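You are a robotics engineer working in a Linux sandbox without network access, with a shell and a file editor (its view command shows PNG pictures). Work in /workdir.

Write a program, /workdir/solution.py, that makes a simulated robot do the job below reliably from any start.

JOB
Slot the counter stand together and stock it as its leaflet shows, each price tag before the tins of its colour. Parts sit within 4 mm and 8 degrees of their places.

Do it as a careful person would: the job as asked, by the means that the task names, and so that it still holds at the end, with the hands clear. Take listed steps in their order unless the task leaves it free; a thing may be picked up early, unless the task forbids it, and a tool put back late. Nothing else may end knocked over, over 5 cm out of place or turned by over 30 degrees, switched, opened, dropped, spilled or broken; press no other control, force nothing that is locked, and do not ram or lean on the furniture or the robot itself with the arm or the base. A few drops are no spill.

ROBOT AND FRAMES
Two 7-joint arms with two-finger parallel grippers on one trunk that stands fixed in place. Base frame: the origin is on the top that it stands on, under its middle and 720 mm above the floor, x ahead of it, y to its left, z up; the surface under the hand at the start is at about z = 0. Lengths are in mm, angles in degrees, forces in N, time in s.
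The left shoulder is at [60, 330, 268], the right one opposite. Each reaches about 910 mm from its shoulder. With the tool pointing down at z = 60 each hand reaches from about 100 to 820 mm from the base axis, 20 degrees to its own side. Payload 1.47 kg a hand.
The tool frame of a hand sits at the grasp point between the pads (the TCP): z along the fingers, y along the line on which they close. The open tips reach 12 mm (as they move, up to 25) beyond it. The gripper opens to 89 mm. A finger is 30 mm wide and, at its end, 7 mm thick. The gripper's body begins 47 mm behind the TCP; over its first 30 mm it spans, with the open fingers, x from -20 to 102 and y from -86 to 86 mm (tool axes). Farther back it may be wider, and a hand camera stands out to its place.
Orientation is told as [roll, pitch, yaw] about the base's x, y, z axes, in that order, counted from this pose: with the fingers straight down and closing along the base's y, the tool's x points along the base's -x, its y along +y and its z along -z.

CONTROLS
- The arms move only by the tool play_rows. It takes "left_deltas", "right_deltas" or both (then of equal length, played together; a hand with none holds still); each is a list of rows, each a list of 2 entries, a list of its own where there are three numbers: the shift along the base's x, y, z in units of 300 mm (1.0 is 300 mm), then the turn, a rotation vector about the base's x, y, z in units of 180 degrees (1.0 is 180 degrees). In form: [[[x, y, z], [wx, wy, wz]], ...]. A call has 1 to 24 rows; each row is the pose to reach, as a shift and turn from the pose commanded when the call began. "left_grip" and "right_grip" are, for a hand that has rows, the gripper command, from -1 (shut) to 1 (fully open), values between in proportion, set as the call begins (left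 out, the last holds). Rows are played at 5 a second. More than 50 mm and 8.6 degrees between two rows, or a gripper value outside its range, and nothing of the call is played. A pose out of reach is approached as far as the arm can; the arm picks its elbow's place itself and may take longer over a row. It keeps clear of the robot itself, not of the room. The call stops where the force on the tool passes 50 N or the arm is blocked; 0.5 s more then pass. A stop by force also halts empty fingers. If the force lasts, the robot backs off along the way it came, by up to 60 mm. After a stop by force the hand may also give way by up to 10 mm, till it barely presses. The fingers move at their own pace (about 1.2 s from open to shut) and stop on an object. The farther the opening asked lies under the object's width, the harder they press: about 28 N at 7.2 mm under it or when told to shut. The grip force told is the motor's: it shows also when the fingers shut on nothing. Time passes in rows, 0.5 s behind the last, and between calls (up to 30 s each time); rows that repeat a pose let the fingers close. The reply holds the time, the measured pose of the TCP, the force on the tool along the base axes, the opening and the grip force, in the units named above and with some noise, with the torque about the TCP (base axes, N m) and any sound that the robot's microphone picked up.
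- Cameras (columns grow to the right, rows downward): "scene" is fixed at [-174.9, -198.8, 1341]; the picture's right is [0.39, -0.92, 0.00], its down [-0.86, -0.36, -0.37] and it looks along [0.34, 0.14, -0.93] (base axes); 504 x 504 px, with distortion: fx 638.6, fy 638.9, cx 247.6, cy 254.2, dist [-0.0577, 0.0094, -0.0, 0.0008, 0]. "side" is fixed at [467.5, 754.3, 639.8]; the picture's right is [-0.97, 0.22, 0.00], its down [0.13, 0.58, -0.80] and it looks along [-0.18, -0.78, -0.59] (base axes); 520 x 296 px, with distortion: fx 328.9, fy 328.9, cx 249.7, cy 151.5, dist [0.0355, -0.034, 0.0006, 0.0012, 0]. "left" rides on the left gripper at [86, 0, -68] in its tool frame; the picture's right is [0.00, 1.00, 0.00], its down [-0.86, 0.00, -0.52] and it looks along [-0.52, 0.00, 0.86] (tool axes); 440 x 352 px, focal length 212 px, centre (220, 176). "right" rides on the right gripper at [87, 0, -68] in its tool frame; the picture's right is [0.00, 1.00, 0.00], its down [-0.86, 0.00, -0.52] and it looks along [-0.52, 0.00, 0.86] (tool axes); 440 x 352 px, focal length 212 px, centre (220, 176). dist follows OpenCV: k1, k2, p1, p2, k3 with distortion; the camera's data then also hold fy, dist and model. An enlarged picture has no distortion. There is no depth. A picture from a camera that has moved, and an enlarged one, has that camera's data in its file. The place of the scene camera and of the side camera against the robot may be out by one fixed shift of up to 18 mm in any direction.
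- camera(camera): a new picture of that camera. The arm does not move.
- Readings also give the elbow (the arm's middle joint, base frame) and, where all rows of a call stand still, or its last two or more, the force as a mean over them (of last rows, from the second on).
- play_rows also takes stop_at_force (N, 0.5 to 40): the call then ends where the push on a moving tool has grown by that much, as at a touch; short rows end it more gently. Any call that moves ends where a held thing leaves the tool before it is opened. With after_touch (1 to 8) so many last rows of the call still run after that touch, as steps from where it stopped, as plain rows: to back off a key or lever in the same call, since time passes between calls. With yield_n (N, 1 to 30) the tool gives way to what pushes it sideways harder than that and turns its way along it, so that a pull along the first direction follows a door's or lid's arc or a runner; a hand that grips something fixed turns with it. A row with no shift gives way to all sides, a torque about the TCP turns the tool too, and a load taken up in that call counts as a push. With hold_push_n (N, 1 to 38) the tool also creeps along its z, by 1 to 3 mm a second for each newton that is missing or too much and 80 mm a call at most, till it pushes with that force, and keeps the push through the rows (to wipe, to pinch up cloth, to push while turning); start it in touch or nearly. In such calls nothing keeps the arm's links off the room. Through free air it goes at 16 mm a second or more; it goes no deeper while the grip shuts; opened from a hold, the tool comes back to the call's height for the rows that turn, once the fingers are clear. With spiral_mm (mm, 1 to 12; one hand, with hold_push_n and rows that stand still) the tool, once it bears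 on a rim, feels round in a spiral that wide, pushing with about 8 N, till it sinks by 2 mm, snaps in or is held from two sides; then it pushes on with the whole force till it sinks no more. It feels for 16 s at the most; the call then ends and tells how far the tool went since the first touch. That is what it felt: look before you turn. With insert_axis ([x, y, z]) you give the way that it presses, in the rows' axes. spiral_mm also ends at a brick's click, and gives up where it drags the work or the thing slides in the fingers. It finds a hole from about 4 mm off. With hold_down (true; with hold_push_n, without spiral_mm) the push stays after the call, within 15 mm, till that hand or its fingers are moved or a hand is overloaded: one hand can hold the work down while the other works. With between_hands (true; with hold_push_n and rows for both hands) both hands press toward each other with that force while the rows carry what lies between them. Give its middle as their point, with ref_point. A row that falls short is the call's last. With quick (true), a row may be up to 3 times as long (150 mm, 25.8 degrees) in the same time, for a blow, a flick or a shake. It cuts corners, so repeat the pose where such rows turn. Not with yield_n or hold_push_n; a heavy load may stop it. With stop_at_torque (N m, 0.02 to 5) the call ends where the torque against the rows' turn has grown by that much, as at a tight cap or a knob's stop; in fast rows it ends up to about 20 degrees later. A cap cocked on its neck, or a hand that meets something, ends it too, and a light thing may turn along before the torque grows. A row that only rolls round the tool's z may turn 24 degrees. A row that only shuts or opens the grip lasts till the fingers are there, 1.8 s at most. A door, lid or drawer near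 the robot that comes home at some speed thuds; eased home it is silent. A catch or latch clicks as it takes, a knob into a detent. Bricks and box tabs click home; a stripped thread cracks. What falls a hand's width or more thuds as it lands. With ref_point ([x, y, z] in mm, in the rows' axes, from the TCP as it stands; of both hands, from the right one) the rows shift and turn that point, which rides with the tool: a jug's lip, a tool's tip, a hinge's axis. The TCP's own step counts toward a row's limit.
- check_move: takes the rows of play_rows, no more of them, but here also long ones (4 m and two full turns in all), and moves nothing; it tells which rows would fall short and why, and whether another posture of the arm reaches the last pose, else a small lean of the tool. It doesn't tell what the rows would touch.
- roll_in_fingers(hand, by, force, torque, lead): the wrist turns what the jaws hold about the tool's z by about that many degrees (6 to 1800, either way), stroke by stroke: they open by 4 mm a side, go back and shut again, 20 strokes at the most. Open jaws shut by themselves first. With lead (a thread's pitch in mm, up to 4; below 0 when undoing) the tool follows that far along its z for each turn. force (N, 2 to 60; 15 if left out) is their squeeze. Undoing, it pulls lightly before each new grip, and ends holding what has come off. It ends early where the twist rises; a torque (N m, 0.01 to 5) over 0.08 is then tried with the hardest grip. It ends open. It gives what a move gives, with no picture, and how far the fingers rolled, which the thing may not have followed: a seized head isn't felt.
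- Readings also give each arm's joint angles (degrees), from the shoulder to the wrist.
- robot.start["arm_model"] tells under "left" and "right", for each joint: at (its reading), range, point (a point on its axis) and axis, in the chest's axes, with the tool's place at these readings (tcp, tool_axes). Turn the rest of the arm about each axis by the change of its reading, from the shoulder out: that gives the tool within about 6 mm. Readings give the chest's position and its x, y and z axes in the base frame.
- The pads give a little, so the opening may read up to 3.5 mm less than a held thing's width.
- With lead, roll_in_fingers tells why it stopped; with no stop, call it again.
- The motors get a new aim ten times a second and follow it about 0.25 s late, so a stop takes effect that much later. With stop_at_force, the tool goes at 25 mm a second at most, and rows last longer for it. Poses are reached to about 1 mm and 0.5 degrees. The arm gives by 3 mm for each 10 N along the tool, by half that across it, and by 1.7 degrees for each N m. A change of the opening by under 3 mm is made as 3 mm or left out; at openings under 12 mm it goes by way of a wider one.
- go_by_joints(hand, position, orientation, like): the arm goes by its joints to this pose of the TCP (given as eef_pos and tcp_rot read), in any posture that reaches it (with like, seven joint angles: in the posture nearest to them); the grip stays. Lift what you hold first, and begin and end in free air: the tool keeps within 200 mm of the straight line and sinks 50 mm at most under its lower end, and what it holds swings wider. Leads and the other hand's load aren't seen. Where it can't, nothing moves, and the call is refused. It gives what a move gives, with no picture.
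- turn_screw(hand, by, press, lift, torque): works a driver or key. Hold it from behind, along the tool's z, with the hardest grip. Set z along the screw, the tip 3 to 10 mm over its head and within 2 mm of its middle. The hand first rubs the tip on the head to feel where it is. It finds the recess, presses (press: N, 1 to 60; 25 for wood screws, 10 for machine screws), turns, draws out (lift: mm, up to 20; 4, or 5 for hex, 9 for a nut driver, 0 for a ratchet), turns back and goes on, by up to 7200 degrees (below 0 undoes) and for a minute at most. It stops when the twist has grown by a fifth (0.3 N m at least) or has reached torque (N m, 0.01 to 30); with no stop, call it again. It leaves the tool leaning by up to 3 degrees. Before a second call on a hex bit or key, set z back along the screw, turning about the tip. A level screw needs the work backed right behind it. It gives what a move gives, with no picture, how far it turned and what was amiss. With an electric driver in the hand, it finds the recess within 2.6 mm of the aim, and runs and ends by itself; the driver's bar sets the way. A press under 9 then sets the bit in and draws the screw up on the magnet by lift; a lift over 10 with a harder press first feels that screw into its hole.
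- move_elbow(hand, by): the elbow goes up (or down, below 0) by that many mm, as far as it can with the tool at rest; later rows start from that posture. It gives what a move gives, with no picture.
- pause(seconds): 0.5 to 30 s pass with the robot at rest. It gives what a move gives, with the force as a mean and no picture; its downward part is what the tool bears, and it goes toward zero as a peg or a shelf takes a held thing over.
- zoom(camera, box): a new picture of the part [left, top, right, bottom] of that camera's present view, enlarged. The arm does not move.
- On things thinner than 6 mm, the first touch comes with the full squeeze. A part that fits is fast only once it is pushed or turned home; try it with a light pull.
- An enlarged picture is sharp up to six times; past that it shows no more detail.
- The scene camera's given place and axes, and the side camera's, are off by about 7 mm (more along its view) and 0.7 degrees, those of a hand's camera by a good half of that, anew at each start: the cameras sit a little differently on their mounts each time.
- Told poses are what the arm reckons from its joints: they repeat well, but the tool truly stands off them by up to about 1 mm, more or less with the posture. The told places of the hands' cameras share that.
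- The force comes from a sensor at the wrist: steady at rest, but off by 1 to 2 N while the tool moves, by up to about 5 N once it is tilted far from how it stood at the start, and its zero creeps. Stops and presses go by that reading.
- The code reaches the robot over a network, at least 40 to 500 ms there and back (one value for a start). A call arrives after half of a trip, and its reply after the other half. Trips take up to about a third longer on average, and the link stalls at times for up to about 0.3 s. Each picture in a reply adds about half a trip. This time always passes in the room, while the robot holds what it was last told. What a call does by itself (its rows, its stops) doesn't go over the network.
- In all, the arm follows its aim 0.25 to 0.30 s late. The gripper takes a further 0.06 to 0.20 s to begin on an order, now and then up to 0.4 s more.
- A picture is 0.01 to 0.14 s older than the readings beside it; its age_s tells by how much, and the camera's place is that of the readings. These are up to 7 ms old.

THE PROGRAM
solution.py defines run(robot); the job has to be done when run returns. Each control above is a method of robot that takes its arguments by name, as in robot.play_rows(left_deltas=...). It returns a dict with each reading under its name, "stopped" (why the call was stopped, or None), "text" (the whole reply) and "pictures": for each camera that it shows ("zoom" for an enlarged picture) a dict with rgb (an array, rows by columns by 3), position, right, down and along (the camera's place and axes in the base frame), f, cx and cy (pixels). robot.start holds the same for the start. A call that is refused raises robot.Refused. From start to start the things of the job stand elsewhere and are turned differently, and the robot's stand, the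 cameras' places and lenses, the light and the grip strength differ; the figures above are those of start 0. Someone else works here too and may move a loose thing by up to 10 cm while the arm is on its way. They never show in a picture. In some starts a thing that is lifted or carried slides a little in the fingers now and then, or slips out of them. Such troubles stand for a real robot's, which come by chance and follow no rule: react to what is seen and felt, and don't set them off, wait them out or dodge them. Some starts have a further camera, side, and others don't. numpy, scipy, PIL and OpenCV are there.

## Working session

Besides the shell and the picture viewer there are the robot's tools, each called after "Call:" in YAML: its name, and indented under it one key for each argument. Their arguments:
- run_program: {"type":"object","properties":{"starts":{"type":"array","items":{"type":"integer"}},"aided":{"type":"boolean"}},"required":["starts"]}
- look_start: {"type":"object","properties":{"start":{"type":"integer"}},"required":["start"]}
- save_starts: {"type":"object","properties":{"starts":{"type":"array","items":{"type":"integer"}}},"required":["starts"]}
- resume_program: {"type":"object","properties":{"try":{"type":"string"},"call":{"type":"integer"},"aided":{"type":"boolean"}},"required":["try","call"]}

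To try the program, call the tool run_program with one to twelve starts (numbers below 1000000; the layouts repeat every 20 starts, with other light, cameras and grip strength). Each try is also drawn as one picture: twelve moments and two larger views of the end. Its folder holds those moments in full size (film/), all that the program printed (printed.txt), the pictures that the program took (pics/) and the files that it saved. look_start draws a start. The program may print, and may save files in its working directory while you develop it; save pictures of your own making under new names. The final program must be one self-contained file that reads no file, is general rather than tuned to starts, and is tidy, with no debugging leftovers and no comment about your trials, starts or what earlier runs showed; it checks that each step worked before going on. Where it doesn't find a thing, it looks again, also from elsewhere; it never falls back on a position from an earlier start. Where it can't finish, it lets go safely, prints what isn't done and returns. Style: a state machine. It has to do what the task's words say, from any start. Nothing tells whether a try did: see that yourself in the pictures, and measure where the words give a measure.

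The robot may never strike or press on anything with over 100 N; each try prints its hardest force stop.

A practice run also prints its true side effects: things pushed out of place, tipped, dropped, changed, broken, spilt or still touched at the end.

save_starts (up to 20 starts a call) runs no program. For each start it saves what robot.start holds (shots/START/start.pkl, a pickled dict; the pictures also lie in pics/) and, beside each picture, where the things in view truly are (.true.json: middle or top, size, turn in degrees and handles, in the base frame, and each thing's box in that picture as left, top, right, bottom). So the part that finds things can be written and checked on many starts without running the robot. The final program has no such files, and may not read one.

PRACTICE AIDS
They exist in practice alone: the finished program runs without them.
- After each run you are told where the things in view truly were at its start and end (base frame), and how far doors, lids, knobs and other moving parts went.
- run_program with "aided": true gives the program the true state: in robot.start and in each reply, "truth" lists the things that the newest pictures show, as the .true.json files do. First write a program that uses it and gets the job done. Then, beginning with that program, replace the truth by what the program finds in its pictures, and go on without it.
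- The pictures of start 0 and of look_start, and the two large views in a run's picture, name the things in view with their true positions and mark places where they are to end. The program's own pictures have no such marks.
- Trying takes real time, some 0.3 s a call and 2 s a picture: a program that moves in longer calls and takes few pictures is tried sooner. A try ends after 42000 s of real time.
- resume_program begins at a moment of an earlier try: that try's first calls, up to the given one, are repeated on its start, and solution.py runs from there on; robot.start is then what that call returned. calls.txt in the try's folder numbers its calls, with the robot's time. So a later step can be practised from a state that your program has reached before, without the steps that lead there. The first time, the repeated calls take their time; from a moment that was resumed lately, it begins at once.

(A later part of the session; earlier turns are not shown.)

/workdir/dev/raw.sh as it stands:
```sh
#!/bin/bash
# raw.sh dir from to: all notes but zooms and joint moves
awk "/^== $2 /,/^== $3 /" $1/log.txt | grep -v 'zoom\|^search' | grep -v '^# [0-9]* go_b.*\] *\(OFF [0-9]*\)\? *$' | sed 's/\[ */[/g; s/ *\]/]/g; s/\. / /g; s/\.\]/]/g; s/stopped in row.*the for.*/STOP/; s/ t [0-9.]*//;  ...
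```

```bash
cd /workdir && cat src/70_grips.py src/85_planner.py; sed -n 1,58p src/20_models.py
```

```text
# ------------------------------------------------------------------- grips

MOST_LEAN = 66  # of the fingers, unless one is above the other
PASSING_WAY = 90  # from how far a hand comes straight up to a part that the other holds out


@dataclass
class Grips:
    """Ways to hold a shape: tool poses in its frame, its width between the pads, and costs."""
    poses: np.ndarray
    width: float
    play: float  # by how much the fingers stand wider before and after
    costs: np.ndarray


def grips_on(corners, frames, play, anchor, leans, offsets, depths, least_area):
    """Grips on a convex block, with the pads across the y axis of each of the frames."""
    corners = apply(inv(frames[0]), corners)
    width, outline = np.ptp(corners[:, 1]), ConvexHull(corners[:, ::2]).equations
    face = grid(*(np.arange(low + 0.5, high) for low, high in zip(corners.min(0)[::2], corners.max(0)[::2])))
    face = np.insert(face[(face @ outline[:, :2].T + outline[:, 2] < 0).all(-1)], 1, 0, axis=1)
    poses, costs = [], []
    for lean, offset in itertools.product(leans, offsets):
        tool = pose_of(anchor, lean * Y) @ pose_of(offset * X) @ DOWN
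        local = apply(inv(tool), face)
        under_pad = np.abs(local[:, 0]) < 14
        for depth in depths if under_pad.any() else ():
            tip = local[under_pad, 2].min() + depth
            touched = face[under_pad & (local[:, 2] < tip - 1)]
            if len(touched) >= least_area:
                lever = abs(touched[:, 0].mean() - face[:, 0].mean())
                poses.append(tool @ pose_of((tip - tip_reach(width)) * Z))
                costs.append(0.5 * lever + 0.25 * abs(lean) + 40 * least_area / len(touched))
    poses = frames[:, None, None] @ np.array(poses) @ yaws([0, 180])[:, None]
    return Grips(poses.reshape(-1, 4, 4), width, play, np.tile(costs, 2 * len(frames)))


def edge_grips(shape):
    """Sets of grips across the upper and lower edges of a board that lies flat; for a side, towards its low end."""
    blocks = [grid((x - 30, x), (-2.5, 2.5), (SIDE.low[2], side_rim(x))) for x in (-12, -31, -50)]
    return [grips_on(corners, pose_of(corners.mean(0), np.outer((90, -90), X)), 10, 0 * Z, [0],
                     [0] if shape is SIDE else span(80, 20), (3.3, 7, 12), 70)
            for corners in (blocks if shape is SIDE else [shape.corners])]


def askew(grips):
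    """The grips with the fingers wider and turned a little out of true; a small part lines up as they shut."""
    turns = pose_of(turn=grid(span(18, 18), [0], span(20, 20))[[0, 1, 2, 3, 5, 6, 7, 8]])
    turns = pose_of(17 * Z) @ turns @ pose_of(-17 * Z)
    some = thinned(len(grips.costs), 700)
    return Grips((grips.poses[some, None] @ turns).reshape(-1, 4, 4), grips.width, grips.play + 12,
                 np.repeat(grips.costs[some], len(turns)))


@lru_cache(maxsize=None)
def grips_for(shape):
    """The grips in which a part can be seated, then sets that serve only to pick it up, the better ones first."""
    all_round = span(180, 15)[1:]
    if shape is TIN:
        across = yaws(np.arange(0, 180, 18))
        return [grips_on(TIN.corners, across, 4, 38 * Z, span(54, 9), [0], (18, 24, 30, 36), 450),
                grips_on(TIN.corners, across, 8, 0 * Z, all_round, span(24, 12), (30, 38), 330),
                grips_on(TIN.corners, across, 6, 0 * Z, all_round, (-48, -36, 36, 48), (28, 36), 250)]
    if shape is TAG:
        leans = np.r_[span(60, 7.5), 112.5 + span(37.5, 12.5), span(37.5, 12.5) - 112.5]
        grips = [grips_on(TAG.corners, pose_of(turn=[turn]), 6, 0 * Z, all_round, span(28, 7), (6, 9, 14), 40)
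                 for turn in (90 * X, 0 * X, 90 * Z)]
        return [grips_on(TAG.corners, yaws([0]), 6, 8 * Z, span(50, 10), span(30, 6), (8, 12, 16, 21, 27), 110),
                grips_on(TAG.corners, yaws([90]), 6, 0 * Z, leans, span(20, 4), np.arange(7, 23, 1.5), 45),
                *grips, *map(askew, grips)]
    anchor = (11, 0, side_rim(11) - 10) if shape is SIDE else (shape.high[2] - 10) * Z
    grips = [grips_on(shape.corners, yaws([0]), 8, anchor, span(50, 10), span(60, 15), (16, 22, 30, 37), 380),
             grips_on(shape.corners, yaws([0]), 10, 0 * Z, all_round, span(120, 20), (18, 28), 300)]
    return grips if shape is CROSS["header"] else grips + edge_grips(shape)


@dataclass
class Move:
    """How a part gets to a goal: by which arm and in which grip."""
    cost: float
    part: Body
    goal: np.ndarray
    arm: Arm
    grip: np.ndarray
    width: float
    play: float
    seat: Seat = None  # none where the part is only put aside
    shifts: bool = False  # whether it stays in its row of the rack
    drags: bool = False  # whether it is not gripped, but drawn along under the fingertips
    then: object = None  # the other arm's Move, where the part is only held out to it


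def way_up(tools):
    """The steepest direction along the pads; the more level these are, the more it leads back along the fingers."""
    across = tools[..., :3, 1]
    return unit(Z - across * across[..., 2:] - 0.4 * across[..., 2:] ** 8 * tools[..., :3, 2])


def clear_height(shape, pose, bodies):
    """How far the shape has to be lifted from the pose to have room all round."""
    heights = np.arange(55, 240, 15)
    rooms = room_for(apply(moved(pose, np.outer(heights, Z)), shape.feelers), 0, bodies)
    return heights[rooms < 20].max(initial=heights[0] - 15) + 15


def handicaps(arm, tools, gap, height, bodies):
    """What it costs to come down by `height` to each tool pose with that opening; inf if it can't be done."""
    _, firsts, repeats = np.unique(tools.reshape(-1, 16).round(1) + 0.0, axis=0,
                                   return_index=True, return_inverse=True)
    tools = tools[firsts]
    leans = angle(tools[:, :3, 2], -Z)
    lowest = apply(tools, fingers(round(gap)).corners)[..., 2].min(-1)
    costs = np.where((leans < MOST_LEAN + 35 * tools[:, 2, 1] ** 8) & (lowest > 1.5), 0.2 * leans, np.inf)
    for spot in arm.sore_spots:
        costs += np.clip(60 - np.add(*apart(spot, tools)), 0, 45)
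    tightness = np.zeros(len(tools))
    for lift in (0, height, height / 2):
        left = np.flatnonzero(costs < np.inf)
        if len(left):
            joints = posture(arm.hand, moved(tools[left], lift * way_up(tools[left])))
            costs[left[np.isnan(joints[:, 0])]] = np.inf
            left, joints = left[costs[left] < np.inf], joints[costs[left] < np.inf]
        for first in range(0, len(left), 200):
            some, postures = left[first:first + 200], joints[first:first + 200]
            others = np.max([arm.elbow_room(postures, rest) for rest in arm.other.rests()[2:]], 0)
            links = np.minimum(arm.link_room(postures, bodies), others) - 4
            hand = hand_room(link_poses(arm.hand, postures)[-1], gap, bodies, 8) - 1
            costs[some] += np.where((links > 0) & (hand > 0), 20 * np.clip(1 - links / 30, 0, 1) ** 2, np.inf)
            tightness[some] = np.clip(1 - hand / 5, tightness[some], 1)
    return (costs + 40 * tightness**2)[repeats.ravel()]


def best_move(arms, part, goals, bodies, any_grip=False):
    """The cheapest Move of the part to one of the goals (pose, cost) among the other bodies, or None."""
    best = Move(np.inf, *[None] * 6)
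    for (rank, grips), arm in itertools.product(enumerate(grips_for(part.shape)), arms if goals else ()):
        if rank and not any_grip or rank > 1 and best.arm:
            break
        poses, extras = (np.array(column) for column in zip(*goals))
        gap, lifts = grips.width + grips.play, [clear_height(part.shape, pose, bodies) for pose in (part.pose, poses[0])]
        picks = np.full(len(grips.costs), np.inf)
        apt = np.flatnonzero(angle(poses[:, None, 2, :3], -grips.poses[:, :3, 2]).min(0) < MOST_LEAN)
        picks[apt] = grips.costs[apt] + handicaps(arm, part.pose @ grips.poses[apt], gap, lifts[0], [*bodies, part])
        bounds = (extras[:, None] + picks).ravel()
        for pairs in np.array_split(np.argsort(bounds), len(bounds) // 400 + 1):
            pairs = pairs[bounds[pairs] < best.cost]
            if not len(pairs):
                break
            ends, holds = poses[pairs // len(picks)], grips.poses[pairs % len(picks)]
            costs = bounds[pairs] + handicaps(arm, ends @ holds, gap, lifts[1], bodies)
            if costs.min() < best.cost:
                best = Move(costs.min(), part, ends[costs.argmin()], arm, holds[costs.argmin()], grips.width, grips.play)
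    return best if best.arm else None


def meeting(give, bodies):
    """The best pose in the air for a part to pass from one hand to the other, or None."""
    take, turns = give.then, pose_of(turn=Rotation.random(2000, 0).as_rotvec(degrees=True))
    turns = turns[np.argsort(np.maximum((turns @ give.grip)[:, 2, 2], (turns @ take.grip)[:, 2, 2]))[:120]]
    poses = (pose_of(grid((250, 330), span(120, 120), (220, 320)))[:, None] @ turns).reshape(-1, 4, 4)
    costs = 0.05 * poses[:, 2, 3] + np.where(room_for(apply(poses, give.part.shape.feelers[::4]), 0, bodies) > 35, 0, np.inf)
    links = []
    for move, height in ((give, 45), (take, PASSING_WAY)):
        costs += handicaps(move.arm, poses @ move.grip, move.width + move.play, height, bodies)
        links += arm_balls(move.arm.hand, np.nan_to_num(posture(move.arm.hand, poses @ move.grip)))
    costs[ball_gaps(*links) < 50] = np.inf
    return poses[costs.argmin()] if costs.min() < np.inf else None


def best_hand_over(arms, part, goals, bodies):
    """The cheapest Move by which one hand picks a board up and passes it to the other, or None."""
    faces, *others = grips_for(part.shape)
    lift, moves = clear_height(part.shape, part.pose, bodies), []
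    for arm in arms:
        puts = np.array([cost + faces.costs + handicaps(arm.other, goal @ faces.poses, faces.width + faces.play,
                                                        clear_height(part.shape, goal, bodies), bodies)
                         for goal, cost in goals])
        for grips in others:
            picks = grips.costs + handicaps(arm, part.pose @ grips.poses, grips.width + grips.play, lift, [*bodies, part])
            for pick in np.argsort(picks)[:min(60, (picks < np.inf).sum())]:
                room = ball_gaps(*hand_balls(faces.poses, faces.width), *hand_balls(grips.poses[pick], grips.width))
                costs = picks[pick] + puts + np.where(room > 1.5 * SELF_MARGIN, np.maximum(40 - room, 0), np.inf)
                goal, put = np.unravel_index(costs.argmin(), costs.shape)
                take = Move(0, part, goals[goal][0], arm.other, faces.poses[put], faces.width, faces.play)
                moves.append(Move(costs.min(), part, None, arm, grips.poses[pick], grips.width, grips.play, then=take))
    for move in sorted(moves, key=lambda move: move.cost)[:40:4]:
        move.goal = meeting(move, bodies) if move.cost < np.inf else None
        if move.goal is not None:
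            return move
    return None


# ----------------------------------------------------------------- planner

class Planner:
    """Chooses the next move: a part into its seat, or else whatever makes that possible."""

    SHIFT = 108  # how far a board can be shifted along its row of the rack and still stand

    def __init__(self, cell, layout):
        self.cell, self.layout = cell, layout

    def others(self, part, without=()):
        return [body for body in self.cell.obstacles() if body is not part and body not in without]

    def move_to(self, part, goals, without=(), any_grip=False):
        return best_move(self.cell.arms.values(), part, goals, self.others(part, without), any_grip)

    def free_rows(self, board):
        """Poses in the empty rows of the rack, each with a cost."""
        rows = pose_of(grid([0], span(2 * RACK_PITCH, RACK_PITCH), [RACK_TOP + board.shape.high[2]]))
        poses = (self.layout.rack.pose @ rows[:, None] @ yaws([0, 180])).reshape(-1, 4, 4)
        rooms = room_for(apply(poses, board.shape.feelers), 0, self.others(board, [self.layout.rack]), 90)
        return [(pose, 0.3 * (90 - room)) for pose, room in zip(poses, rooms) if room > 20]

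    def spare_goals(self, part, stances=yaws([0])):
        """Poses on the bare table with room all round, each with a cost; for a board, in the rack."""
        if part in self.layout.boards:
            return self.free_rows(part)
        places = grid(np.arange(130, 500, 15), np.arange(-540, 540, 15), [30])
        room = np.min([room_for(places[:, None] + np.outer((-25, 10, 60), Z), 0, self.others(part), 100)]
                      + [norm((places - shoulder(hand))[:, :2]) - 140 for hand in HANDS], 0)
        costs = np.where(room > 45, 0.05 * norm(places - part.place) + 0.5 * (100 - room)
                         + 0.3 * np.maximum(250 - norm(places - self.layout.foot.place), 0), np.inf)
        goals = []
        while len(goals) < 90 * len(stances) and costs.min() < np.inf:
            place = places[costs.argmin()]
            for stance, turn in itertools.product(stances, span(180, 18)[1:]):
                pose = pose_of(place, (heading(part.pose) + turn) * Z) @ stance
                goals.append((moved(pose, -apply(pose, part.shape.corners)[:, 2].min() * Z),
                              costs.min() + 0.05 * abs(turn)))
            costs[norm(places - place) < 90] = np.inf
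        return goals

    def lying_goals(self, part):
        """Spare poses on the table from which a leaning gripper can stand a tag or tin up; at a pinch, any."""
        stances = [*pose_of(turn=np.outer((90, -90), X)), moved(levelled(part.pose), -part.place)]
        goals = [goal for goal in self.spare_goals(part, stances) if sum(apart(goal[0], part.pose)) > 45]
        tools = np.reshape([frame(pose[:3, 3] + 8 * Z, end * pose[:3, 0], -Z - pose[:3, 1:3] @ (end, 1) * (1, 1, 0))
                            for end in (-1, 1) for pose, _ in goals], (-1, 4, 4)) @ pose_of(-28 * Z)
        later = [handicaps(arm, tools, 50, 55, self.others(part)) for arm in self.cell.arms.values()]
        return [(pose, cost + min(3 * more, 250) + 300 * (abs(pose[2, 1]) < 0.5))
                for (pose, cost), more in zip(goals, np.reshape(later, (4, -1)).min(0))]

    def pass_on(self, board, goals, seat, without):
        """A move that passes a fallen board to the other hand, which seats it or else puts it in the rack."""
        for goals, seat in ((goals, seat), (self.free_rows(board), None)):
            move = goals and best_hand_over(self.cell.arms.values(), board, goals, self.others(board, without))
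            if move:
                move.then.seat, move.cost = seat, move.cost + 200
                return move
        return None

    def advance(self, part, seat, without=()):
        """A move into the seat, or one that brings a part that lies about to where it can be taken better."""
        goals = [(self.layout.foot.pose @ pose, cost) for pose, cost in seat.poses(part.shape)]
        move = self.move_to(part, goals, without)
        if move:
            move.seat = seat
        elif not self.layout.stands_ready(part):
            move = self.move_to(part, self.spare_goals(part), without, any_grip=True) or (
                self.pass_on(part, goals, seat, without) if part in self.layout.boards
                else self.move_to(part, self.lying_goals(part), without, any_grip=True))
        return move

    def put_aside(self, move):
        """The move changed, so that it sets the part in hand down in a spare place."""
        goals, grip, bodies = self.spare_goals(move.part), inv(move.arm.hold), self.others(move.part)
        costs = [cost + handicaps(move.arm, (goal @ grip)[None], move.width + move.play, 70, bodies)[0]
                 for goal, cost in goals]
        if min(costs, default=np.inf) == np.inf:
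            return None
        return replace(move, goal=goals[np.argmin(costs)][0], grip=grip, seat=None, shifts=False, then=None)

    def clear_way(self, part, seat):
        """A move that takes away a neighbour which leaves the gripper no room at the part."""
        loose = [other for other in self.layout.parts
                 if other is not part and other.base is None and other.pose is not None]
        near = sorted((other.distance(part.corners, 90).min(), index) for index, other in enumerate(loose))
        blockers = [loose[index] for distance, index in near if distance < 90]
        if not self.advance(part, seat, blockers):
            return None
        for other in blockers[::-1]:
            fewer = [blocker for blocker in blockers if blocker is not other]
            if fewer and self.advance(part, seat, fewer):
                blockers = fewer
        moves = (self.shift(blocker, part, seat) if blocker in self.layout.boards and self.layout.stands_ready(blocker)
                 else self.move_to(blocker, self.spare_goals(blocker), any_grip=True) for blocker in blockers)
        return next(filter(None, moves), None)

    def shift(self, board, part, seat):
        """The move along its row of the rack by which a board best makes room for a part."""
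        start, rack, options = board.pose, self.layout.rack.pose, []
        for end in (-self.SHIFT, self.SHIFT):
            goal = moved(start, (end - apply(inv(rack), board.place)[0]) * rack[:3, 0])
            others = [body for body in self.cell.known() if body not in (board, self.layout.rack)]
            if room_for(apply(goal, board.shape.feelers)[None], 0, others)[0] > 20:
                move = self.move_to(board, [(goal, 0)])
                board.pose = goal
                after = self.advance(part, seat)
                board.pose = start
                if move and after:
                    move.cost, move.shifts = move.cost + after.cost, True
                    options.append(move)
        return min(options, key=lambda move: move.cost, default=None)

    def drag(self, board):
        """A move that draws a fallen board straight to where a hand has room to take it by its edges."""
        bodies, arms, sets = self.others(board), self.cell.arms.values(), grips_for(board.shape)[2:]
        steps = apply(yaws(np.arange(0, 360, 15)), np.outer(np.arange(0, 200, 10), X)).reshape(-1, 3)
        rooms = room_for(apply(moved(board.pose, steps + 2 * Z), 0.88 * board.shape.feelers), 0, bodies).reshape(24, -1)
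        free = np.minimum.accumulate(rooms > min(rooms[0, 0] - 1, 0), axis=1).ravel()
        steps = steps[free & (norm(steps) > 15) & (board.place[0] + steps[:, 0] > self.layout.AREA[0, 0])]
        if not sets or not len(steps) or abs(board.pose[2, 1]) < 0.75:
            return None
        ends = moved(levelled(board.pose), steps + (board.shape.high[1] - board.place[2]) * Z)
        later = 0.2 * norm(steps) + np.min([handicaps(arm, ends @ grip, grips.width + grips.play + 4, 70, bodies)
                                            for arm in arms for grips in sets for grip in grips.poses], 0)
        spots = apply(board.pose, np.outer(span(0.6, 0.2), board.shape.high * X) - 25 * Z * (board.shape is SIDE))
        tools = (pose_of(spots + (tip_reach(0) + 16) * Z)[:, None] @ yaws(np.arange(0, 360, 20)) @ DOWN).reshape(-1, 4, 4)
        for step, arm in itertools.product(steps[np.argsort(later)[:min((later < np.inf).sum(), 20)]], arms):
            costs = norm(tools[:, :2, 3] - board.place[:2]) + sum(
                handicaps(arm, moved(tools, share * step), 0, 70, bodies) for share in (0, 0.5, 1))
            if costs.min() < np.inf:
                grip = inv(board.pose) @ tools[costs.argmin()]
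                return Move(costs.min(), board, moved(board.pose, step), arm, grip, 0, 0, drags=True)
        return None

    def next_move(self, seat):
        parts = self.layout.loose(seat.name)
        moves = list(filter(None, (self.advance(part, seat) for part in parts)))
        move = (min(moves, key=lambda move: move.cost, default=None)
                or next(filter(None, (self.clear_way(part, seat) or self.drag(part) for part in parts)), None))
        if move is None:
            raise Setback(f"there is no way to take the {seat.name}")
        return move


# --------------------------------------------------------- shapes of things
# Loose parts have their origin in their middle, the other things under it.
# x runs along a thing, y from its front to its back, z upward.

FLAVOURS = ("strawberry", "pandan", "vanilla")
PLATE_TOP, STEP_TOP, GROOVE_TOP, RING_HEIGHT = 12.0, 45.0, 26.0, 8.0
GROOVE_X, RING_X, RING_Y = 105.0, 62.0, 33.0
TIN_RADIUS, TIN_HEIGHT, TIN_BAND = 22.5, 95.0, 3.9  # its bottom and a band round that are bare metal
TAG_HALF, TAG_BRIDGE = np.array([22.0, 5.0, 13.5]), 5.0
RACK_TOP, RIB_TOP, RACK_PITCH = 8.0, 26.0, 44.0
TRAY_TOP, RAIL_TOP, RAIL_Y = 4.0, 34.0, -75.0
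SLOT_HALF, MOUTH_HALF, MOUTH_DEPTH = 2.9, 4.9, 3.5
SIDE_SLOTS = {"front": (-66, -23.5), "middle": (0, 3.5), "header": (66, 29)}  # x, z of the floor
SHEET = pose_of(2 * Z, 60 * X)
PLAN_VIEW, PLAN_SCALE = SHEET @ pose_of((100, 47, 0)), 0.392  # the leaflet's picture "from above"
CROSS_BOARDS = {"front": (40, 18), "middle": (47, 22), "header": (155, 38)}  # height, slot depth


def drawn_out(outline, half):
    """The edges of an outline in x and z that is drawn out along y."""
    closed = outline + outline[:1]
    return ([[(x, y, z) for x, z in closed] for y in (-half, half)]
            + [[(x, -half, z), (x, half, z)] for x, z in outline])


def slot(x, floor, rim):
    """The outline of a slot with a chamfered mouth; rim(x) is the board's edge."""
    inward = MOUTH_DEPTH * np.sign(floor - rim(x))
    left, right = ([(x + side * MOUTH_HALF, rim(x + side * MOUTH_HALF)),
                    (x + side * SLOT_HALF, rim(x + side * SLOT_HALF) + inward),
                    (x + side * SLOT_HALF, floor)] for side in (-1, 1))
    return left + right[::-1]


def side_rim(x):
    return 23 + 0.425 * x


def side_board():
    outline = [(80, side_rim(80)), (80, -57), (-80, -57), (-80, side_rim(-80))]
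    slots = [point for x, floor in SIDE_SLOTS.values() for point in slot(x, floor, side_rim)]
    return Shape([slab(outline, (-2.5, 2.5))], drawn_out(outline + slots, 2.5), step=3)


def cross_board(height, depth):
    half = height / 2
    outline = [(125, -half), (125, half), (-125, half), (-125, -half)]
    slots = [point for x in (-GROOVE_X, GROOVE_X) for point in slot(x, depth - half, lambda _: -half)]
    return Shape([slab(outline, (-2.5, 2.5))], drawn_out(outline + slots, 2.5), step=3)


def tag_shape():
    length, width, height = TAG_HALF
    outline = [(width, height), (-width, height)] + slot(0, height - TAG_BRIDGE, lambda _: -height)
    lines = [np.array(line)[:, [1, 0, 2]] for line in drawn_out(outline, length)]
    solids = [box((-length, length), (-width, width), (height - TAG_BRIDGE, height))]
    solids += [box((-length, length), (side * SLOT_HALF, side * width), (-height, height))
               for side in (-1, 1)]
```

```bash
cd /workdir && for s in 65 70 75 88 95 100 105; do dev/raw.sh runs/049_start96 $s $((s+1)) | grep '^#' | cut -c1-110; echo; done; dev/raw.sh runs/049_start96 77 85 200; grep -n -B1 "did not keep" runs/049_start96/log.txt | cut -c1-260 | grep '#'
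```

```text
# 480 l [198.3 -285.6 89.9] [18 0.1 -178.4] F [-0.2 0.1 -0.1] gap 62.40 
# 481 l [198.4 -299.3 47.5] [18 0.1 -178.4] F [0 0.2 0.3] gap 62.40 
# 482 l [200.4 -298.9 54.5] [18.4 0.3 -177.9] F [-0.2 0 2.1] gap 0.00 STOP
# 483 l [200.4 -298.4 53.5] [18.6 0.4 -177.9] F [0.1 0.3 0.2] gap 62.00 

# 582 r [232.2 -358.8 85.1] [22.7 -10.9 71.8] F [-0.8 0.8 0.5] gap 28.10 
# 583 r [216 -355.1 44.2] [22.7 -10.9 71.8] F [-0.8 0.8 0.6] gap 28.10 
# 584 r [216.2 -355.2 44.3] [22.4 -11 72.1] F [-0.1 0.4 0.7] gap 18.80 
# 585 r [216 -355.1 44.1] [22.7 -10.9 71.7] F [-0.8 0.8 0.4] gap 36.40 

# 665 r [229.8 -358.2 85.3] [-23.1 11 -110.4] F [-0.5 0.7 0.2] gap 27.60 
# 666 r [213.7 -353.5 43.6] [-23.1 11 -110.5] F [-0.3 1 0.7] gap 27.60 
# 667 r [214.2 -353.5 43.6] [-22.4 11.2 -110] F [0.5 1.3 -0.2] gap 19.20 
# 668 r [214.1 -353.8 43.4] [-22.7 11.1 -110.4] F [-0.4 0.9 0.6] gap 37.20 

# 765 r [197.2 -336.1 91.2] [-19 -41.6 116.6] F [0.8 0.6 0.2] gap 28.10 
# 766 r [208.8 -334 47.4] [-18.9 -41.5 116.5] F [0.9 0.6 0.3] gap 28.10 
# 767 r [209 -332.9 47.5] [-18.4 -41.8 115.2] F [3 1.7 2.1] gap 20.80 
# 768 r [208 -333.9 47.2] [-18.9 -41.7 116.4] F [1.1 0.4 0.3] gap 38.80 

# 907 r [229.4 -357.9 85.4] [22.8 -10.9 69.4] F [-0.6 1.2 0.5] gap 28.10 
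# 908 r [213 -353.5 44] [22.8 -10.9 69.5] F [-0.5 1.3 0.3] gap 28.10 
# 909 r [213.2 -353.5 44] [22.6 -11.1 69.9] F [0.3 1 -0.1] gap 19.20 
# 910 r [213.2 -353.5 43.9] [22.6 -11.1 69.4] F [-0.5 1.3 0.4] gap 37.20 

# 997 r [229.2 -357.4 86.1] [-23 11.3 -110.9] F [-0.3 1.3 0.4] gap 28.10 
# 998 r [212.9 -352.4 44] [-23 11.3 -110.9] F [-0.4 1.3 0.3] gap 28.10 
# 999 r [213.1 -352.9 44] [-22.6 10.9 -110.4] F [-0.7 0.7 -0.3] gap 19.20 
# 1000 r [213.2 -352.9 43.9] [-22.6 10.9 -110.4] F [-0.4 1.3 0.2] gap 37.20 

# 1102 r [222.8 -331.1 91.2] [18 -45.2 88.5] F [-0.1 1.1 0.5] gap 28.10 
# 1103 r [213 -333 47.2] [18 -45.2 88.5] F [0 0.9 0.3] gap 28.10 
# 1104 r [214 -333.1 47.4] [17.6 -45 88] F [2.2 1.9 0.1] gap 18.80 
# 1105 r [212.9 -332.9 47.2] [18.3 -44.9 88.5] F [0 0.9 0.5] gap 36.90 

== 77 inspect 
# 687 go_b r [334.3 -311.4 198.4] [-16.1 8.6 -86.8] F [-0.5 1.1 0.4] gap 37.20 stopped (right hand): the arm was blocked (hand on something
!! SETBACK the right arm did not keep to its way
== 78 recover strawberry tag
# 688 r [316.9 -308 208.3] [-21.7 9 -87.1] F [-0.9 1.2 0.8] gap 37.20 stopped in row 5 (right hand): the arm was blocked (hand on 
== 79 inspect 
!! SETBACK the right arm did not keep to its way
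== 80 recover strawberry tag
# 690 r [282.6 -302.4 234.9] [-31.5 9.6 -87.6] F [-1.4 1.3 0.8] gap 37.20 stopped in row 5 (right hand): the arm was blocked (hand on 
== 81 inspect 
# 691 go_b r [295.1 -282.5 238.4] [-30.9 9.3 -88.3] F [-0.9 1 2.2] gap 37.20 OFF 11 stopped (right hand): the arm was blocked (hand on something
!! SETBACK the right arm did not keep to its way
== 82 recover strawberry tag
# 692 r [305.2 -277.2 286.5] [-40.6 8.7 -89.4] F [-2.1 1.4 0.9] gap 37.20 stopped in row 12 (right hand): the arm was blocked (hand on
== 83 inspect 
# 693 go_b r [297.2 -276 327] [-42.3 8.6 -89.4] F [-2.3 1.5 0.7] gap 37.20 stopped (right hand): the arm was blocked; the commanded pos
!! SETBACK the right arm did not keep to its way
== 84 recover strawberry tag
# 694 r [294.7 -274.7 327.9] [-43 8.5 -89.4] F [-2.3 1.4 0.6] gap 37.20 stopped in row 3 (right hand): the arm was blocked; the comm
== 85 inspect 
871-# 687 go_b r t 1215.20 [ 334.3 -311.4  198.4] [-16.1   8.6 -86.8] F [-0.5  1.1  0.4] gap 37.20 [  0 -22  -2 142   6  77 -98]  stopped (right hand): the arm was blocked (hand on something
876-# 689 go_b r t 1220.30 [ 285.1 -306.3  227.6] [-28.6   9.6 -88.1] F [-1.1  1.4  0.2] gap 37.20 [  1 -22  -2 138   6  93 -96] OFF 6 
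881-# 691 go_b r t 1224.80 [ 295.1 -282.5  238.4] [-30.9   9.3 -88.3] F [-0.9  1.   2.2] gap 37.20 [  5 -19  -2 134   8  96 -93] OFF 11 stopped (right hand): the arm was blocked (hand on something
886-# 693 go_b r t 1231.10 [ 297.2 -276.   327. ] [-42.3   8.6 -89.4] F [-2.3  1.5  0.7] gap 37.20 [  6 -11  -2 115   9 118 -89]  stopped (right hand): the arm was blocked; the commanded pos
```

```bash
cd /workdir && cat src/50_arm.py src/60_cell.py
```

```text
# -------------------------------------------------------------------- arms

class Setback(Exception):
    """A step did not work; the state machine looks again and tries anew."""


class Unseen(Setback):
    """Something could not be brought into view."""


def ball_gaps(middles, radii, others, other_radii):
    """Least gap, for each set of balls in middles (n, k, 3), to the other balls."""
    squares = ((middles**2).sum(-1)[..., None] + (others**2).sum(-1)[..., None, :]
               - 2 * middles @ np.swapaxes(others, -1, -2))
    return (np.sqrt(np.maximum(squares, 0)) - radii[:, None] - other_radii).min((-1, -2))


def room_for(middles, radii, bodies, within=40):
    """Least gap, up to `within`, from each set of balls (n, k, 3) to the bodies."""
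    room = np.full(len(middles), float(within))
    reach = within + np.max(radii)
    low, high = middles.min(1) - reach, middles.max(1) + reach
    for body in bodies:
        corners = body.corners
        near = ((low < corners.max(0)) & (high > corners.min(0))).all(-1) & (room > -5)
        if near.any():
            room[near] = np.minimum(room[near], (body.distance(middles[near], reach) - radii).min(-1))
    return room


def hand_room(tools, gap, bodies, within=40):
    """Least gap from the gripper, at each tool pose, to the bodies and the table."""
    middles, radii = gripper_balls(round(gap))
    middles = apply(tools, middles)
    return np.minimum(room_for(middles, radii, bodies, within), (middles[..., 2] - radii).min(-1))


def hand_balls(tools, gap):
    """A few large balls round the gripper."""
    balls = np.array([(0, 14, 0, 26), (0, -14, 0, 26), (0, 36, -48, 28), (0, -36, -48, 28),
                      (0, 0, -105, 54), (88, 0, -80, 24)], float)
    balls[:, 1] += np.sign(balls[:, 1]) * max(gap - 50, 0) * 0.6
    return apply(tools, balls[:, :3]), balls[:, 3]


def cheapest_way(costs, free, most_trials=150):
    """The stops from 0 to 1 on the cheapest way whose legs are all free, or None."""
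    free = lru_cache(maxsize=None)(free)
    for _ in range(most_trials):
        before, way = dijkstra(costs, indices=0, return_predecessors=True)[1], [1]
        while way[0] > 0:
            way.insert(0, before[way[0]])
        if way[0] < 0:
            break
        legs = list(zip(way[:-1], way[1:]))
        blocked = next((leg for leg in legs[-1:] + legs if not free(*leg)), None)
        if blocked is None:
            return way
        costs[blocked] = np.inf
    return None


class Balls:
    """An arm's links as they stand in a camera's way."""

    def __init__(self, middles, radii):
        self.middles, self.radii = middles, radii

    def hides(self, eye, points, grown):
        rays, middles = unit(points - eye), self.middles - eye
        nearest = np.clip(rays @ middles.T, 0, norm(points - eye)[:, None])[..., None] * rays[:, None]
        return (norm(nearest - middles) < self.radii + grown).any(-1)


class Arm:
    """One arm: its readings, its clearance in the model, and its moves."""

    TRAVEL_ROOM, LEAST_ROOM = 25, 12
    CARRIAGES = ((-45, 105, 120), (-38, 120, 98), (-12, 92, 100))  # lean, bend and nod to swing round with
    RESTS = ([(swing, -45, 0, 105, 0, 120) for swing in (-35, 0)]
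             + [(swing, -15, 0, 70, 0, 125) for swing in (-10, -35, -65, -95, -125)])

    def __init__(self, cell, hand):
        self.cell, self.hand = cell, hand
        self.load, self.hold = None, None  # the part in the fingers and its pose in the tool frame
        self.sore_spots = []  # tool poses at which something went wrong
        self.target = self.tool  # the pose last commanded, from which rows count
        self.trail = []  # the postures by which the arm last came

    def reading(self, name):
        return np.array(self.cell.readings[f"{self.hand}_{name}"], float)

    @property
    def other(self):
        return next(arm for arm in self.cell.arms.values() if arm is not self)

    @property
    def tool(self):
        turn = Rotation.from_euler("xyz", self.reading("tcp_rot"), degrees=True)
        return pose_of(self.reading("eef_pos"), turn.as_rotvec(degrees=True)) @ DOWN

    @property
    def joints(self):
        return self.reading("joint angles")

    @property
    def gap(self):
        return float(np.clip(self.reading("finger_gap"), 0, FULL_GAP))

    @property
    def force(self):
        return self.reading("ft_force")

    def screens(self):
        """The parts of this arm that may hide something."""
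        return [Balls(*arm_balls(self.hand, self.joints))] + [
            Body("gripper", shape, pose=self.tool) for shape in (fingers(round(self.gap)), HOUSING)]

    # clearance

    def balls(self, joints):
        """Balls round the whole arm, from its column to its load."""
        tools = link_poses(self.hand, joints)[-1]
        sets = [arm_balls(self.hand, joints), hand_balls(tools, self.gap)]
        if self.load is not None:
            spots = grid(*(span(half - 14, 30) if half > 25 else [0] for half in self.load.shape.high))
            sets.append((apply(tools @ self.hold, spots), np.full(len(spots), 22)))
        middles, radii = zip(*sets)
        return np.concatenate(middles, -2), np.concatenate(radii)

    def elbow_room(self, joints, other_joints, count=None):
        """Least gap, in each posture, to the other arm in the given one, or to so many of its first balls."""
        middles, radii = self.other.balls(other_joints)
        return ball_gaps(*self.balls(joints), middles[:count], radii[:count]) - SELF_MARGIN

    def link_room(self, joints, bodies):
        """Least gap, in each posture, from the links to the bodies and the table, and from the hand to its column."""
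        middles, radii = self.balls(joints)
        column, links = len(LINK_BALLS[0] + LINK_BALLS[1]), sum(map(len, LINK_BALLS.values()))
        return np.min([room_for(middles[:, column:links], radii[column:links], bodies),
                       (middles[:, column:links, 2] - radii[column:links]).min(-1),
                       ball_gaps(middles[:, links:], radii[links:], middles[:, :column], radii[:column])], 0)

    def room(self, joints, alone=False):
        """Least gap, in each posture, from the arm and its load to all else; if `alone`, the other arm gives way."""
        tools, bodies = link_poses(self.hand, joints)[-1], self.cell.obstacles()
        room = np.minimum(self.link_room(joints, bodies), hand_room(tools, self.gap, bodies))
        room = np.minimum(room, self.elbow_room(joints, self.other.joints, len(LINK_BALLS[0]) if alone else None))
        if self.load is not None:
            points = apply(tools @ self.hold, self.load.shape.feelers[::2])
            room = np.minimum(room, np.minimum(room_for(points, 0, bodies), points[..., 2].min(-1)))
        return room

    # routes

    def stretch(self, start, end):
        """Postures, some 20 mm or 4 degrees of the tool apart, on the straight way in joint space."""
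        tools = link_poses(self.hand, np.linspace(start, end, 11))[-1]
        shift, turn = apart(tools[:-1], tools[1:])
        return np.linspace(start, end, int(np.maximum(shift / 20, turn / 4).sum()) + 3)

    def stops_between(self, ends, scattered):
        """The two end postures, then others through which a way between them may lead."""
        stops = [*ends, *self.trail]
        for joints in ends:
            raised = posture(self.hand, moved(link_poses(self.hand, joints)[-1], np.outer((50, 110, 180, 260), Z)))
            stops += [stop for stop in raised if np.abs(stop - joints).max() < 70]
        for swing, roll in (*ends[:, ::6], *grid([42], np.linspace(*ends[:, 6], 3))):
            stops += [(swing, lean, 0, bend, 0, nod, roll) for lean, bend, nod in self.CARRIAGES]
        more = CHANCE.choice(stops, scattered) + CHANCE.normal(0, (18, 12, 0, 14, 20, 20, 35), (scattered, 7))
        return np.vstack([stops, more[in_range(more)]])

    def route(self, goal, alone=False):
        """Postures that lead from here to the goal posture with room all round, or None."""
        ends = np.array([self.joints, goal])
        end_tools, end_room = link_poses(self.hand, ends)[-1], self.room(ends, alone)

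        def roomy(joints, wanted):
            """Whether each posture has the wanted room, or near an end about as much as there is."""
            shift, turn = (values.reshape(2, -1) for values in apart(
                np.repeat(end_tools, len(joints), 0), np.tile(link_poses(self.hand, joints)[-1], (2, 1, 1))))
            need = np.minimum(0.7 * end_room, end_room - 2)[:, None] + 0.003 * wanted * (shift + 2 * turn)
            return self.room(joints, alone) >= np.minimum(need.min(0), wanted)

        def free(start, end, wanted):
            joints = self.stretch(start, end)
            return all(roomy(joints[first::3], wanted).all() for first in (1, 2, 0))

        for wanted, scattered in ((self.TRAVEL_ROOM, 0), (self.TRAVEL_ROOM, 60), (self.LEAST_ROOM, 90)):
            stops = self.stops_between(ends, scattered)
            stops = np.vstack([ends, stops[2:][roomy(stops[2:], wanted)]])
            costs = np.abs((stops[:, None] - stops) * [1.6, 1.4, 1, 1.4, 1, 1, 1])
            costs = costs.max(-1) + 0.2 * costs.sum(-1) + 15 + 0.004 * bool(scattered) * costs.max(-1) ** 2
            if self.load is not None:
                costs += 0.3 * link_poses(self.hand, stops)[-1][:, 2, 3]
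            way = cheapest_way(costs, lambda first, second: free(stops[first], stops[second], wanted))
            if way:
                return stops[way]
        return None

    # moves by the joints

    def arrived(self, tool, reply, slack=8):
        there = not reply["stopped"] and apart(self.tool, tool)[0] < slack
        self.target = tool if there else self.tool
        return there

    def follow(self, way):
        if way is None:
            raise Setback(f"the {self.hand} arm has no free way")
        self.trail = way
        for start, end in zip(way[:-1], way[1:]):
            for joints in strides(start, end, careful=self.cell.whim > 0):
                tool = link_poses(self.hand, joints)[-1]
                turn = Rotation.from_matrix((tool @ DOWN)[:3, :3]).as_euler("xyz", degrees=True)
                reply = self.cell.call("go_by_joints", hand=self.hand, position=tool[:3, 3].tolist(),
                                       orientation=turn.tolist(), like=joints.tolist())
                if not self.arrived(tool, reply) or np.abs(self.joints - joints).max() > 40:
                    raise Setback(f"the {self.hand} arm did not keep to its way")

    def travel(self, goal, *later):
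        """Go through free air to a posture; the other arm makes way, also for the later ones."""
        needed = np.array([goal, *later])
        if np.isnan(needed).any():
            raise Setback(f"a pose is out of the {self.hand} arm's reach")
        way = self.route(goal) if self.elbow_room(needed, self.other.joints).min() > self.TRAVEL_ROOM else None
        if way is None:
            way = self.route(goal, alone=True)
            if way is not None:
                self.other.make_way(np.vstack([needed, *map(self.stretch, way[:-1], way[1:])]))
                way = self.route(goal)
        self.follow(way)

    def rests(self):
        """Drawn-in postures beside the work, with the wrist's roll as it is."""
        return np.array([(*rest, np.clip(self.joints[6], -140, 140)) for rest in self.RESTS])

    def make_way(self, postures):
        """Go to a rest that leaves room for these postures of the other arm."""
        rests = sorted(self.rests(), key=lambda rest: -min(self.other.elbow_room(postures, rest).min(), 60))
        if np.abs(rests[0] - self.joints).max() > 5:
            self.follow(next((way for way in map(self.route, rests) if way is not None), None))

    def park(self):
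        self.make_way(self.other.joints[None])

    def draw_in(self):
        """Bring the hand up and back to its own column, through the space that the arm fills."""
        out = self.tool[:3, 3] - shoulder(self.hand)
        swing = SENSE[self.hand] * np.degrees(np.arctan2(out[1], out[0]))
        self.follow(np.array([self.joints, [swing, *self.rests()[0, 1:]]]))

    # moves of the tool

    def play(self, tools, gap=None, **options):
        """Go through the tool poses, a row each; True if the move was stopped."""
        if gap is not None:
            options[f"{self.hand}_grip"] = float(np.clip(2 * gap / FULL_GAP - 1, -1, 1))
        for first in range(0, len(tools), 22):
            some, here = tools[first:first + 22], self.target
            rows = np.stack([(some - here)[:, :3, 3] / 300, turn_of(some @ inv(here)) / 180], 1)
            reply = self.cell.call("play_rows", **{f"{self.hand}_deltas": rows.tolist()}, **options)
            if not self.arrived(some[-1], reply, 8 + 0.5 * options.get("stop_at_force", 0)):
                return True
        return False

    def glide(self, tool, step=30, **options):
        """Go straight to the tool pose, `step` mm a row; True if the move was stopped."""
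        here = self.target
        shift, turn = tool[:3, 3] - here[:3, 3], turn_of(inv(here) @ tool)
        count = int(max(norm(shift) / step, norm(turn) / min(7.5, step))) + 1
        parts = np.arange(1, count + 1)[:, None] / count
        return self.play(moved(here @ pose_of(turn=parts * turn), parts * shift), **options)

    def feel_to(self, tool, step=5, force=6):
        """Go straight to the tool pose, slowly; something in the way is a setback."""
        if self.glide(tool, step, stop_at_force=force):
            raise Setback(f"the {self.hand} hand met something")

    def set_gap(self, gap):
        if abs(gap - self.gap) > 1:
            self.play(self.target[None], gap)

    def rise(self):
        """Lift the hand straight out of any tight place."""
        tools = moved(self.tool, np.outer(np.arange(0, 260, 20), way_up(self.tool)))
        joints = posture(self.hand, tools)
        joints[0] = self.joints
        tools, joints = tools[~np.isnan(joints[:, 0])], joints[~np.isnan(joints[:, 0])]
        free = np.minimum(self.room(joints, alone=True), self.TRAVEL_ROOM).argmax()
        if free:
            with suppress(Setback):
                self.glide(tools[free], 10)


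# -------------------------------------------------------------------- cell

class Cell:
    """The robot, its cameras, and the model of what stands round it."""

    def __init__(self, robot):
        self.robot, self.readings = robot, dict(robot.start)
        self.arms = {hand: Arm(self, hand) for hand in HANDS}
        self.whim = 0  # how much chance has a say in where to look from
        self.forget()
        self.mounts = {hand: inv(arm.tool) @ self.cameras[hand].whole.eye for hand, arm in self.arms.items()}

    def forget(self):
        """Know nothing but the robot, and its cameras as they are told."""
        self.cameras = {name: Camera(name, picture) for name, picture in self.robot.start["pictures"].items()}
        self.bodies = [Body("pole", POLE, pose=np.eye(4))]
        self.keep_out = [HEAD, LOW_ZONE, TALL_ZONE]

    def call(self, control, **arguments):
        try:
            reply = getattr(self.robot, control)(**arguments)
        except self.robot.Refused as refusal:
            raise Setback(f"{control} was refused: {refusal}") from refusal
        self.readings.update(reply)
        for arm in self.arms.values():
            if arm.load is not None:
                arm.load.pose = arm.tool @ arm.hold
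        return reply

    def known(self):
        return [body for body in self.bodies if body.own_pose is not None]

    def obstacles(self):
        loads = [arm.load for arm in self.arms.values()]
        return [body for body in self.known() if body not in loads] + [
            Body("zone", shape, pose=np.eye(4)) for shape in self.keep_out]

    def station(self, name):
        """Where the camera stands, once the arms have come to rest."""
        camera = self.cameras[name]
        self.call("pause", seconds=1.3)
        if name in HANDS:
            camera.whole.station.pose = self.arms[name].tool @ self.mounts[name]
        return Station(camera, camera.whole.station.pose,
                       [screen for arm in self.arms.values() for screen in arm.screens()])

    def shoot(self, station, points=None, grain=0.5):
        """Up to four enlarged views that cover the points, at about `grain` mm a pixel or finer."""
        whole = station.camera.whole
        boxes = [np.r_[0, 0, whole.size]]
        if points is not None:
            pixels, margin = whole.pixels(points), 2 + 8 / whole.pixel_size(points.mean(0))
            low = np.clip(pixels.min(0) - margin, 0, whole.size)
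            size = np.clip(pixels.max(0) + margin, 0, whole.size) - low
            zoom = np.clip(whole.pixel_size(points.mean(0)) / grain, 1, 6)
            counts = np.clip(np.ceil(size * zoom / whole.size - 0.2), 1, 2)
            half = whole.size * np.clip((size / counts / whole.size).max(), 1 / 6, 1) / 2
            middles = np.clip(low + (grid(*map(np.arange, counts)) + 0.5) * size / counts, half, whole.size - half)
            boxes = np.hstack([middles - half, middles + half])
        return [View(station, self.call("zoom", camera=station.camera.name, box=box.tolist())["pictures"]["zoom"])
                for box in boxes]

    def viewpoints(self, arm, points, towards):
        """Postures from which the arm's camera sees the points, each with a cost, the best first."""
        middle = (points.min(0) + points.max(0)) / 2
        nearest = max(1.7 * norm(points - middle).max(), 190)
        ways = grid(np.arange(0, 360, 20), (15, 30, 45, 60))
        ways = np.vstack([Rotation.from_euler("ZY", ways, degrees=True).apply(Z), unit(towards)])
        offsets = np.vstack([ways * (nearest + more) for more in (0, 70, 160, 270)])
        bodies = [*self.known(), Balls(*arm_balls(arm.other.hand, arm.other.joints)), *arm.other.screens()[1:]]
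        here = arm.tool @ self.mounts[arm.hand]
        into_tool = inv(self.mounts[arm.hand] @ pose_of(turn=10 * X))
        rolls = pose_of(turn=np.outer(np.arange(0, 360, 20), Z))
        joints, costs = [], []
        for index, offset in enumerate([here[:3, 3] - middle, *offsets]):
            astray = angle(offset, np.array(towards)).min()
            if astray > 75:
                continue
            tools = frame(middle + offset, X, -offset) @ rolls @ into_tool if index else arm.tool[None]
            postures = posture(arm.hand, tools) if index else arm.joints[None]
            usable = ~np.isnan(postures[:, 0])
            if not usable.any():
                continue
            hidden = np.any([body.hides(middle + offset, points, -0.3) for body in bodies], 0)
            local = apply(inv(tools[usable] @ self.mounts[arm.hand]), points)
            beside = (np.abs(local[..., :2] / np.maximum(local[..., 2:], 1) + (0, 0.2)) > (1, 0.62)).any(-1)
            joints.append(postures[usable])
            costs.append(astray + 90 * (hidden | beside).mean(-1) + 0.03 * norm(offset) + 10 * bool(index)
                         + self.whim * CHANCE.random()
                         + 0.05 * np.abs(postures[usable] - arm.joints).max(-1)
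                         + 0.1 * angle(tools[usable, :3, 2], -Z)
                         + 0.08 * np.maximum(SENSE[arm.hand] * tools[usable, 1, 3], 0))
        if not costs:
            return []
        joints, costs = np.vstack(joints), np.concatenate(costs)
        return [(costs[index], arm, joints[index]) for index in np.argsort(costs)]

    def look(self, points, towards, arms=None, busy=None):
        """Bring a hand's camera to where it sees the points, from about one of the directions.

        With `busy`, the other arm stays where it is and keeps room for these postures.
        """
        choices = [choice for arm in arms or self.arms.values()
                   for choice in self.viewpoints(arm, points[thinned(len(points), 60)], towards)]
        tries = 0
        for _, arm, joints in sorted(choices, key=lambda choice: choice[0]):
            if busy is not None and arm.other.elbow_room(busy, joints).min() < 35:
                continue
            if np.array_equal(joints, arm.joints):
                return self.station(arm.hand)
            if tries < 5 and arm.room(joints[None], busy is None)[0] > 35:
                tries += 1
                if arm.route(joints, busy is None) is not None:
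                    arm.travel(joints)
                    return self.station(arm.hand)
        raise Unseen("no place to look from")
```

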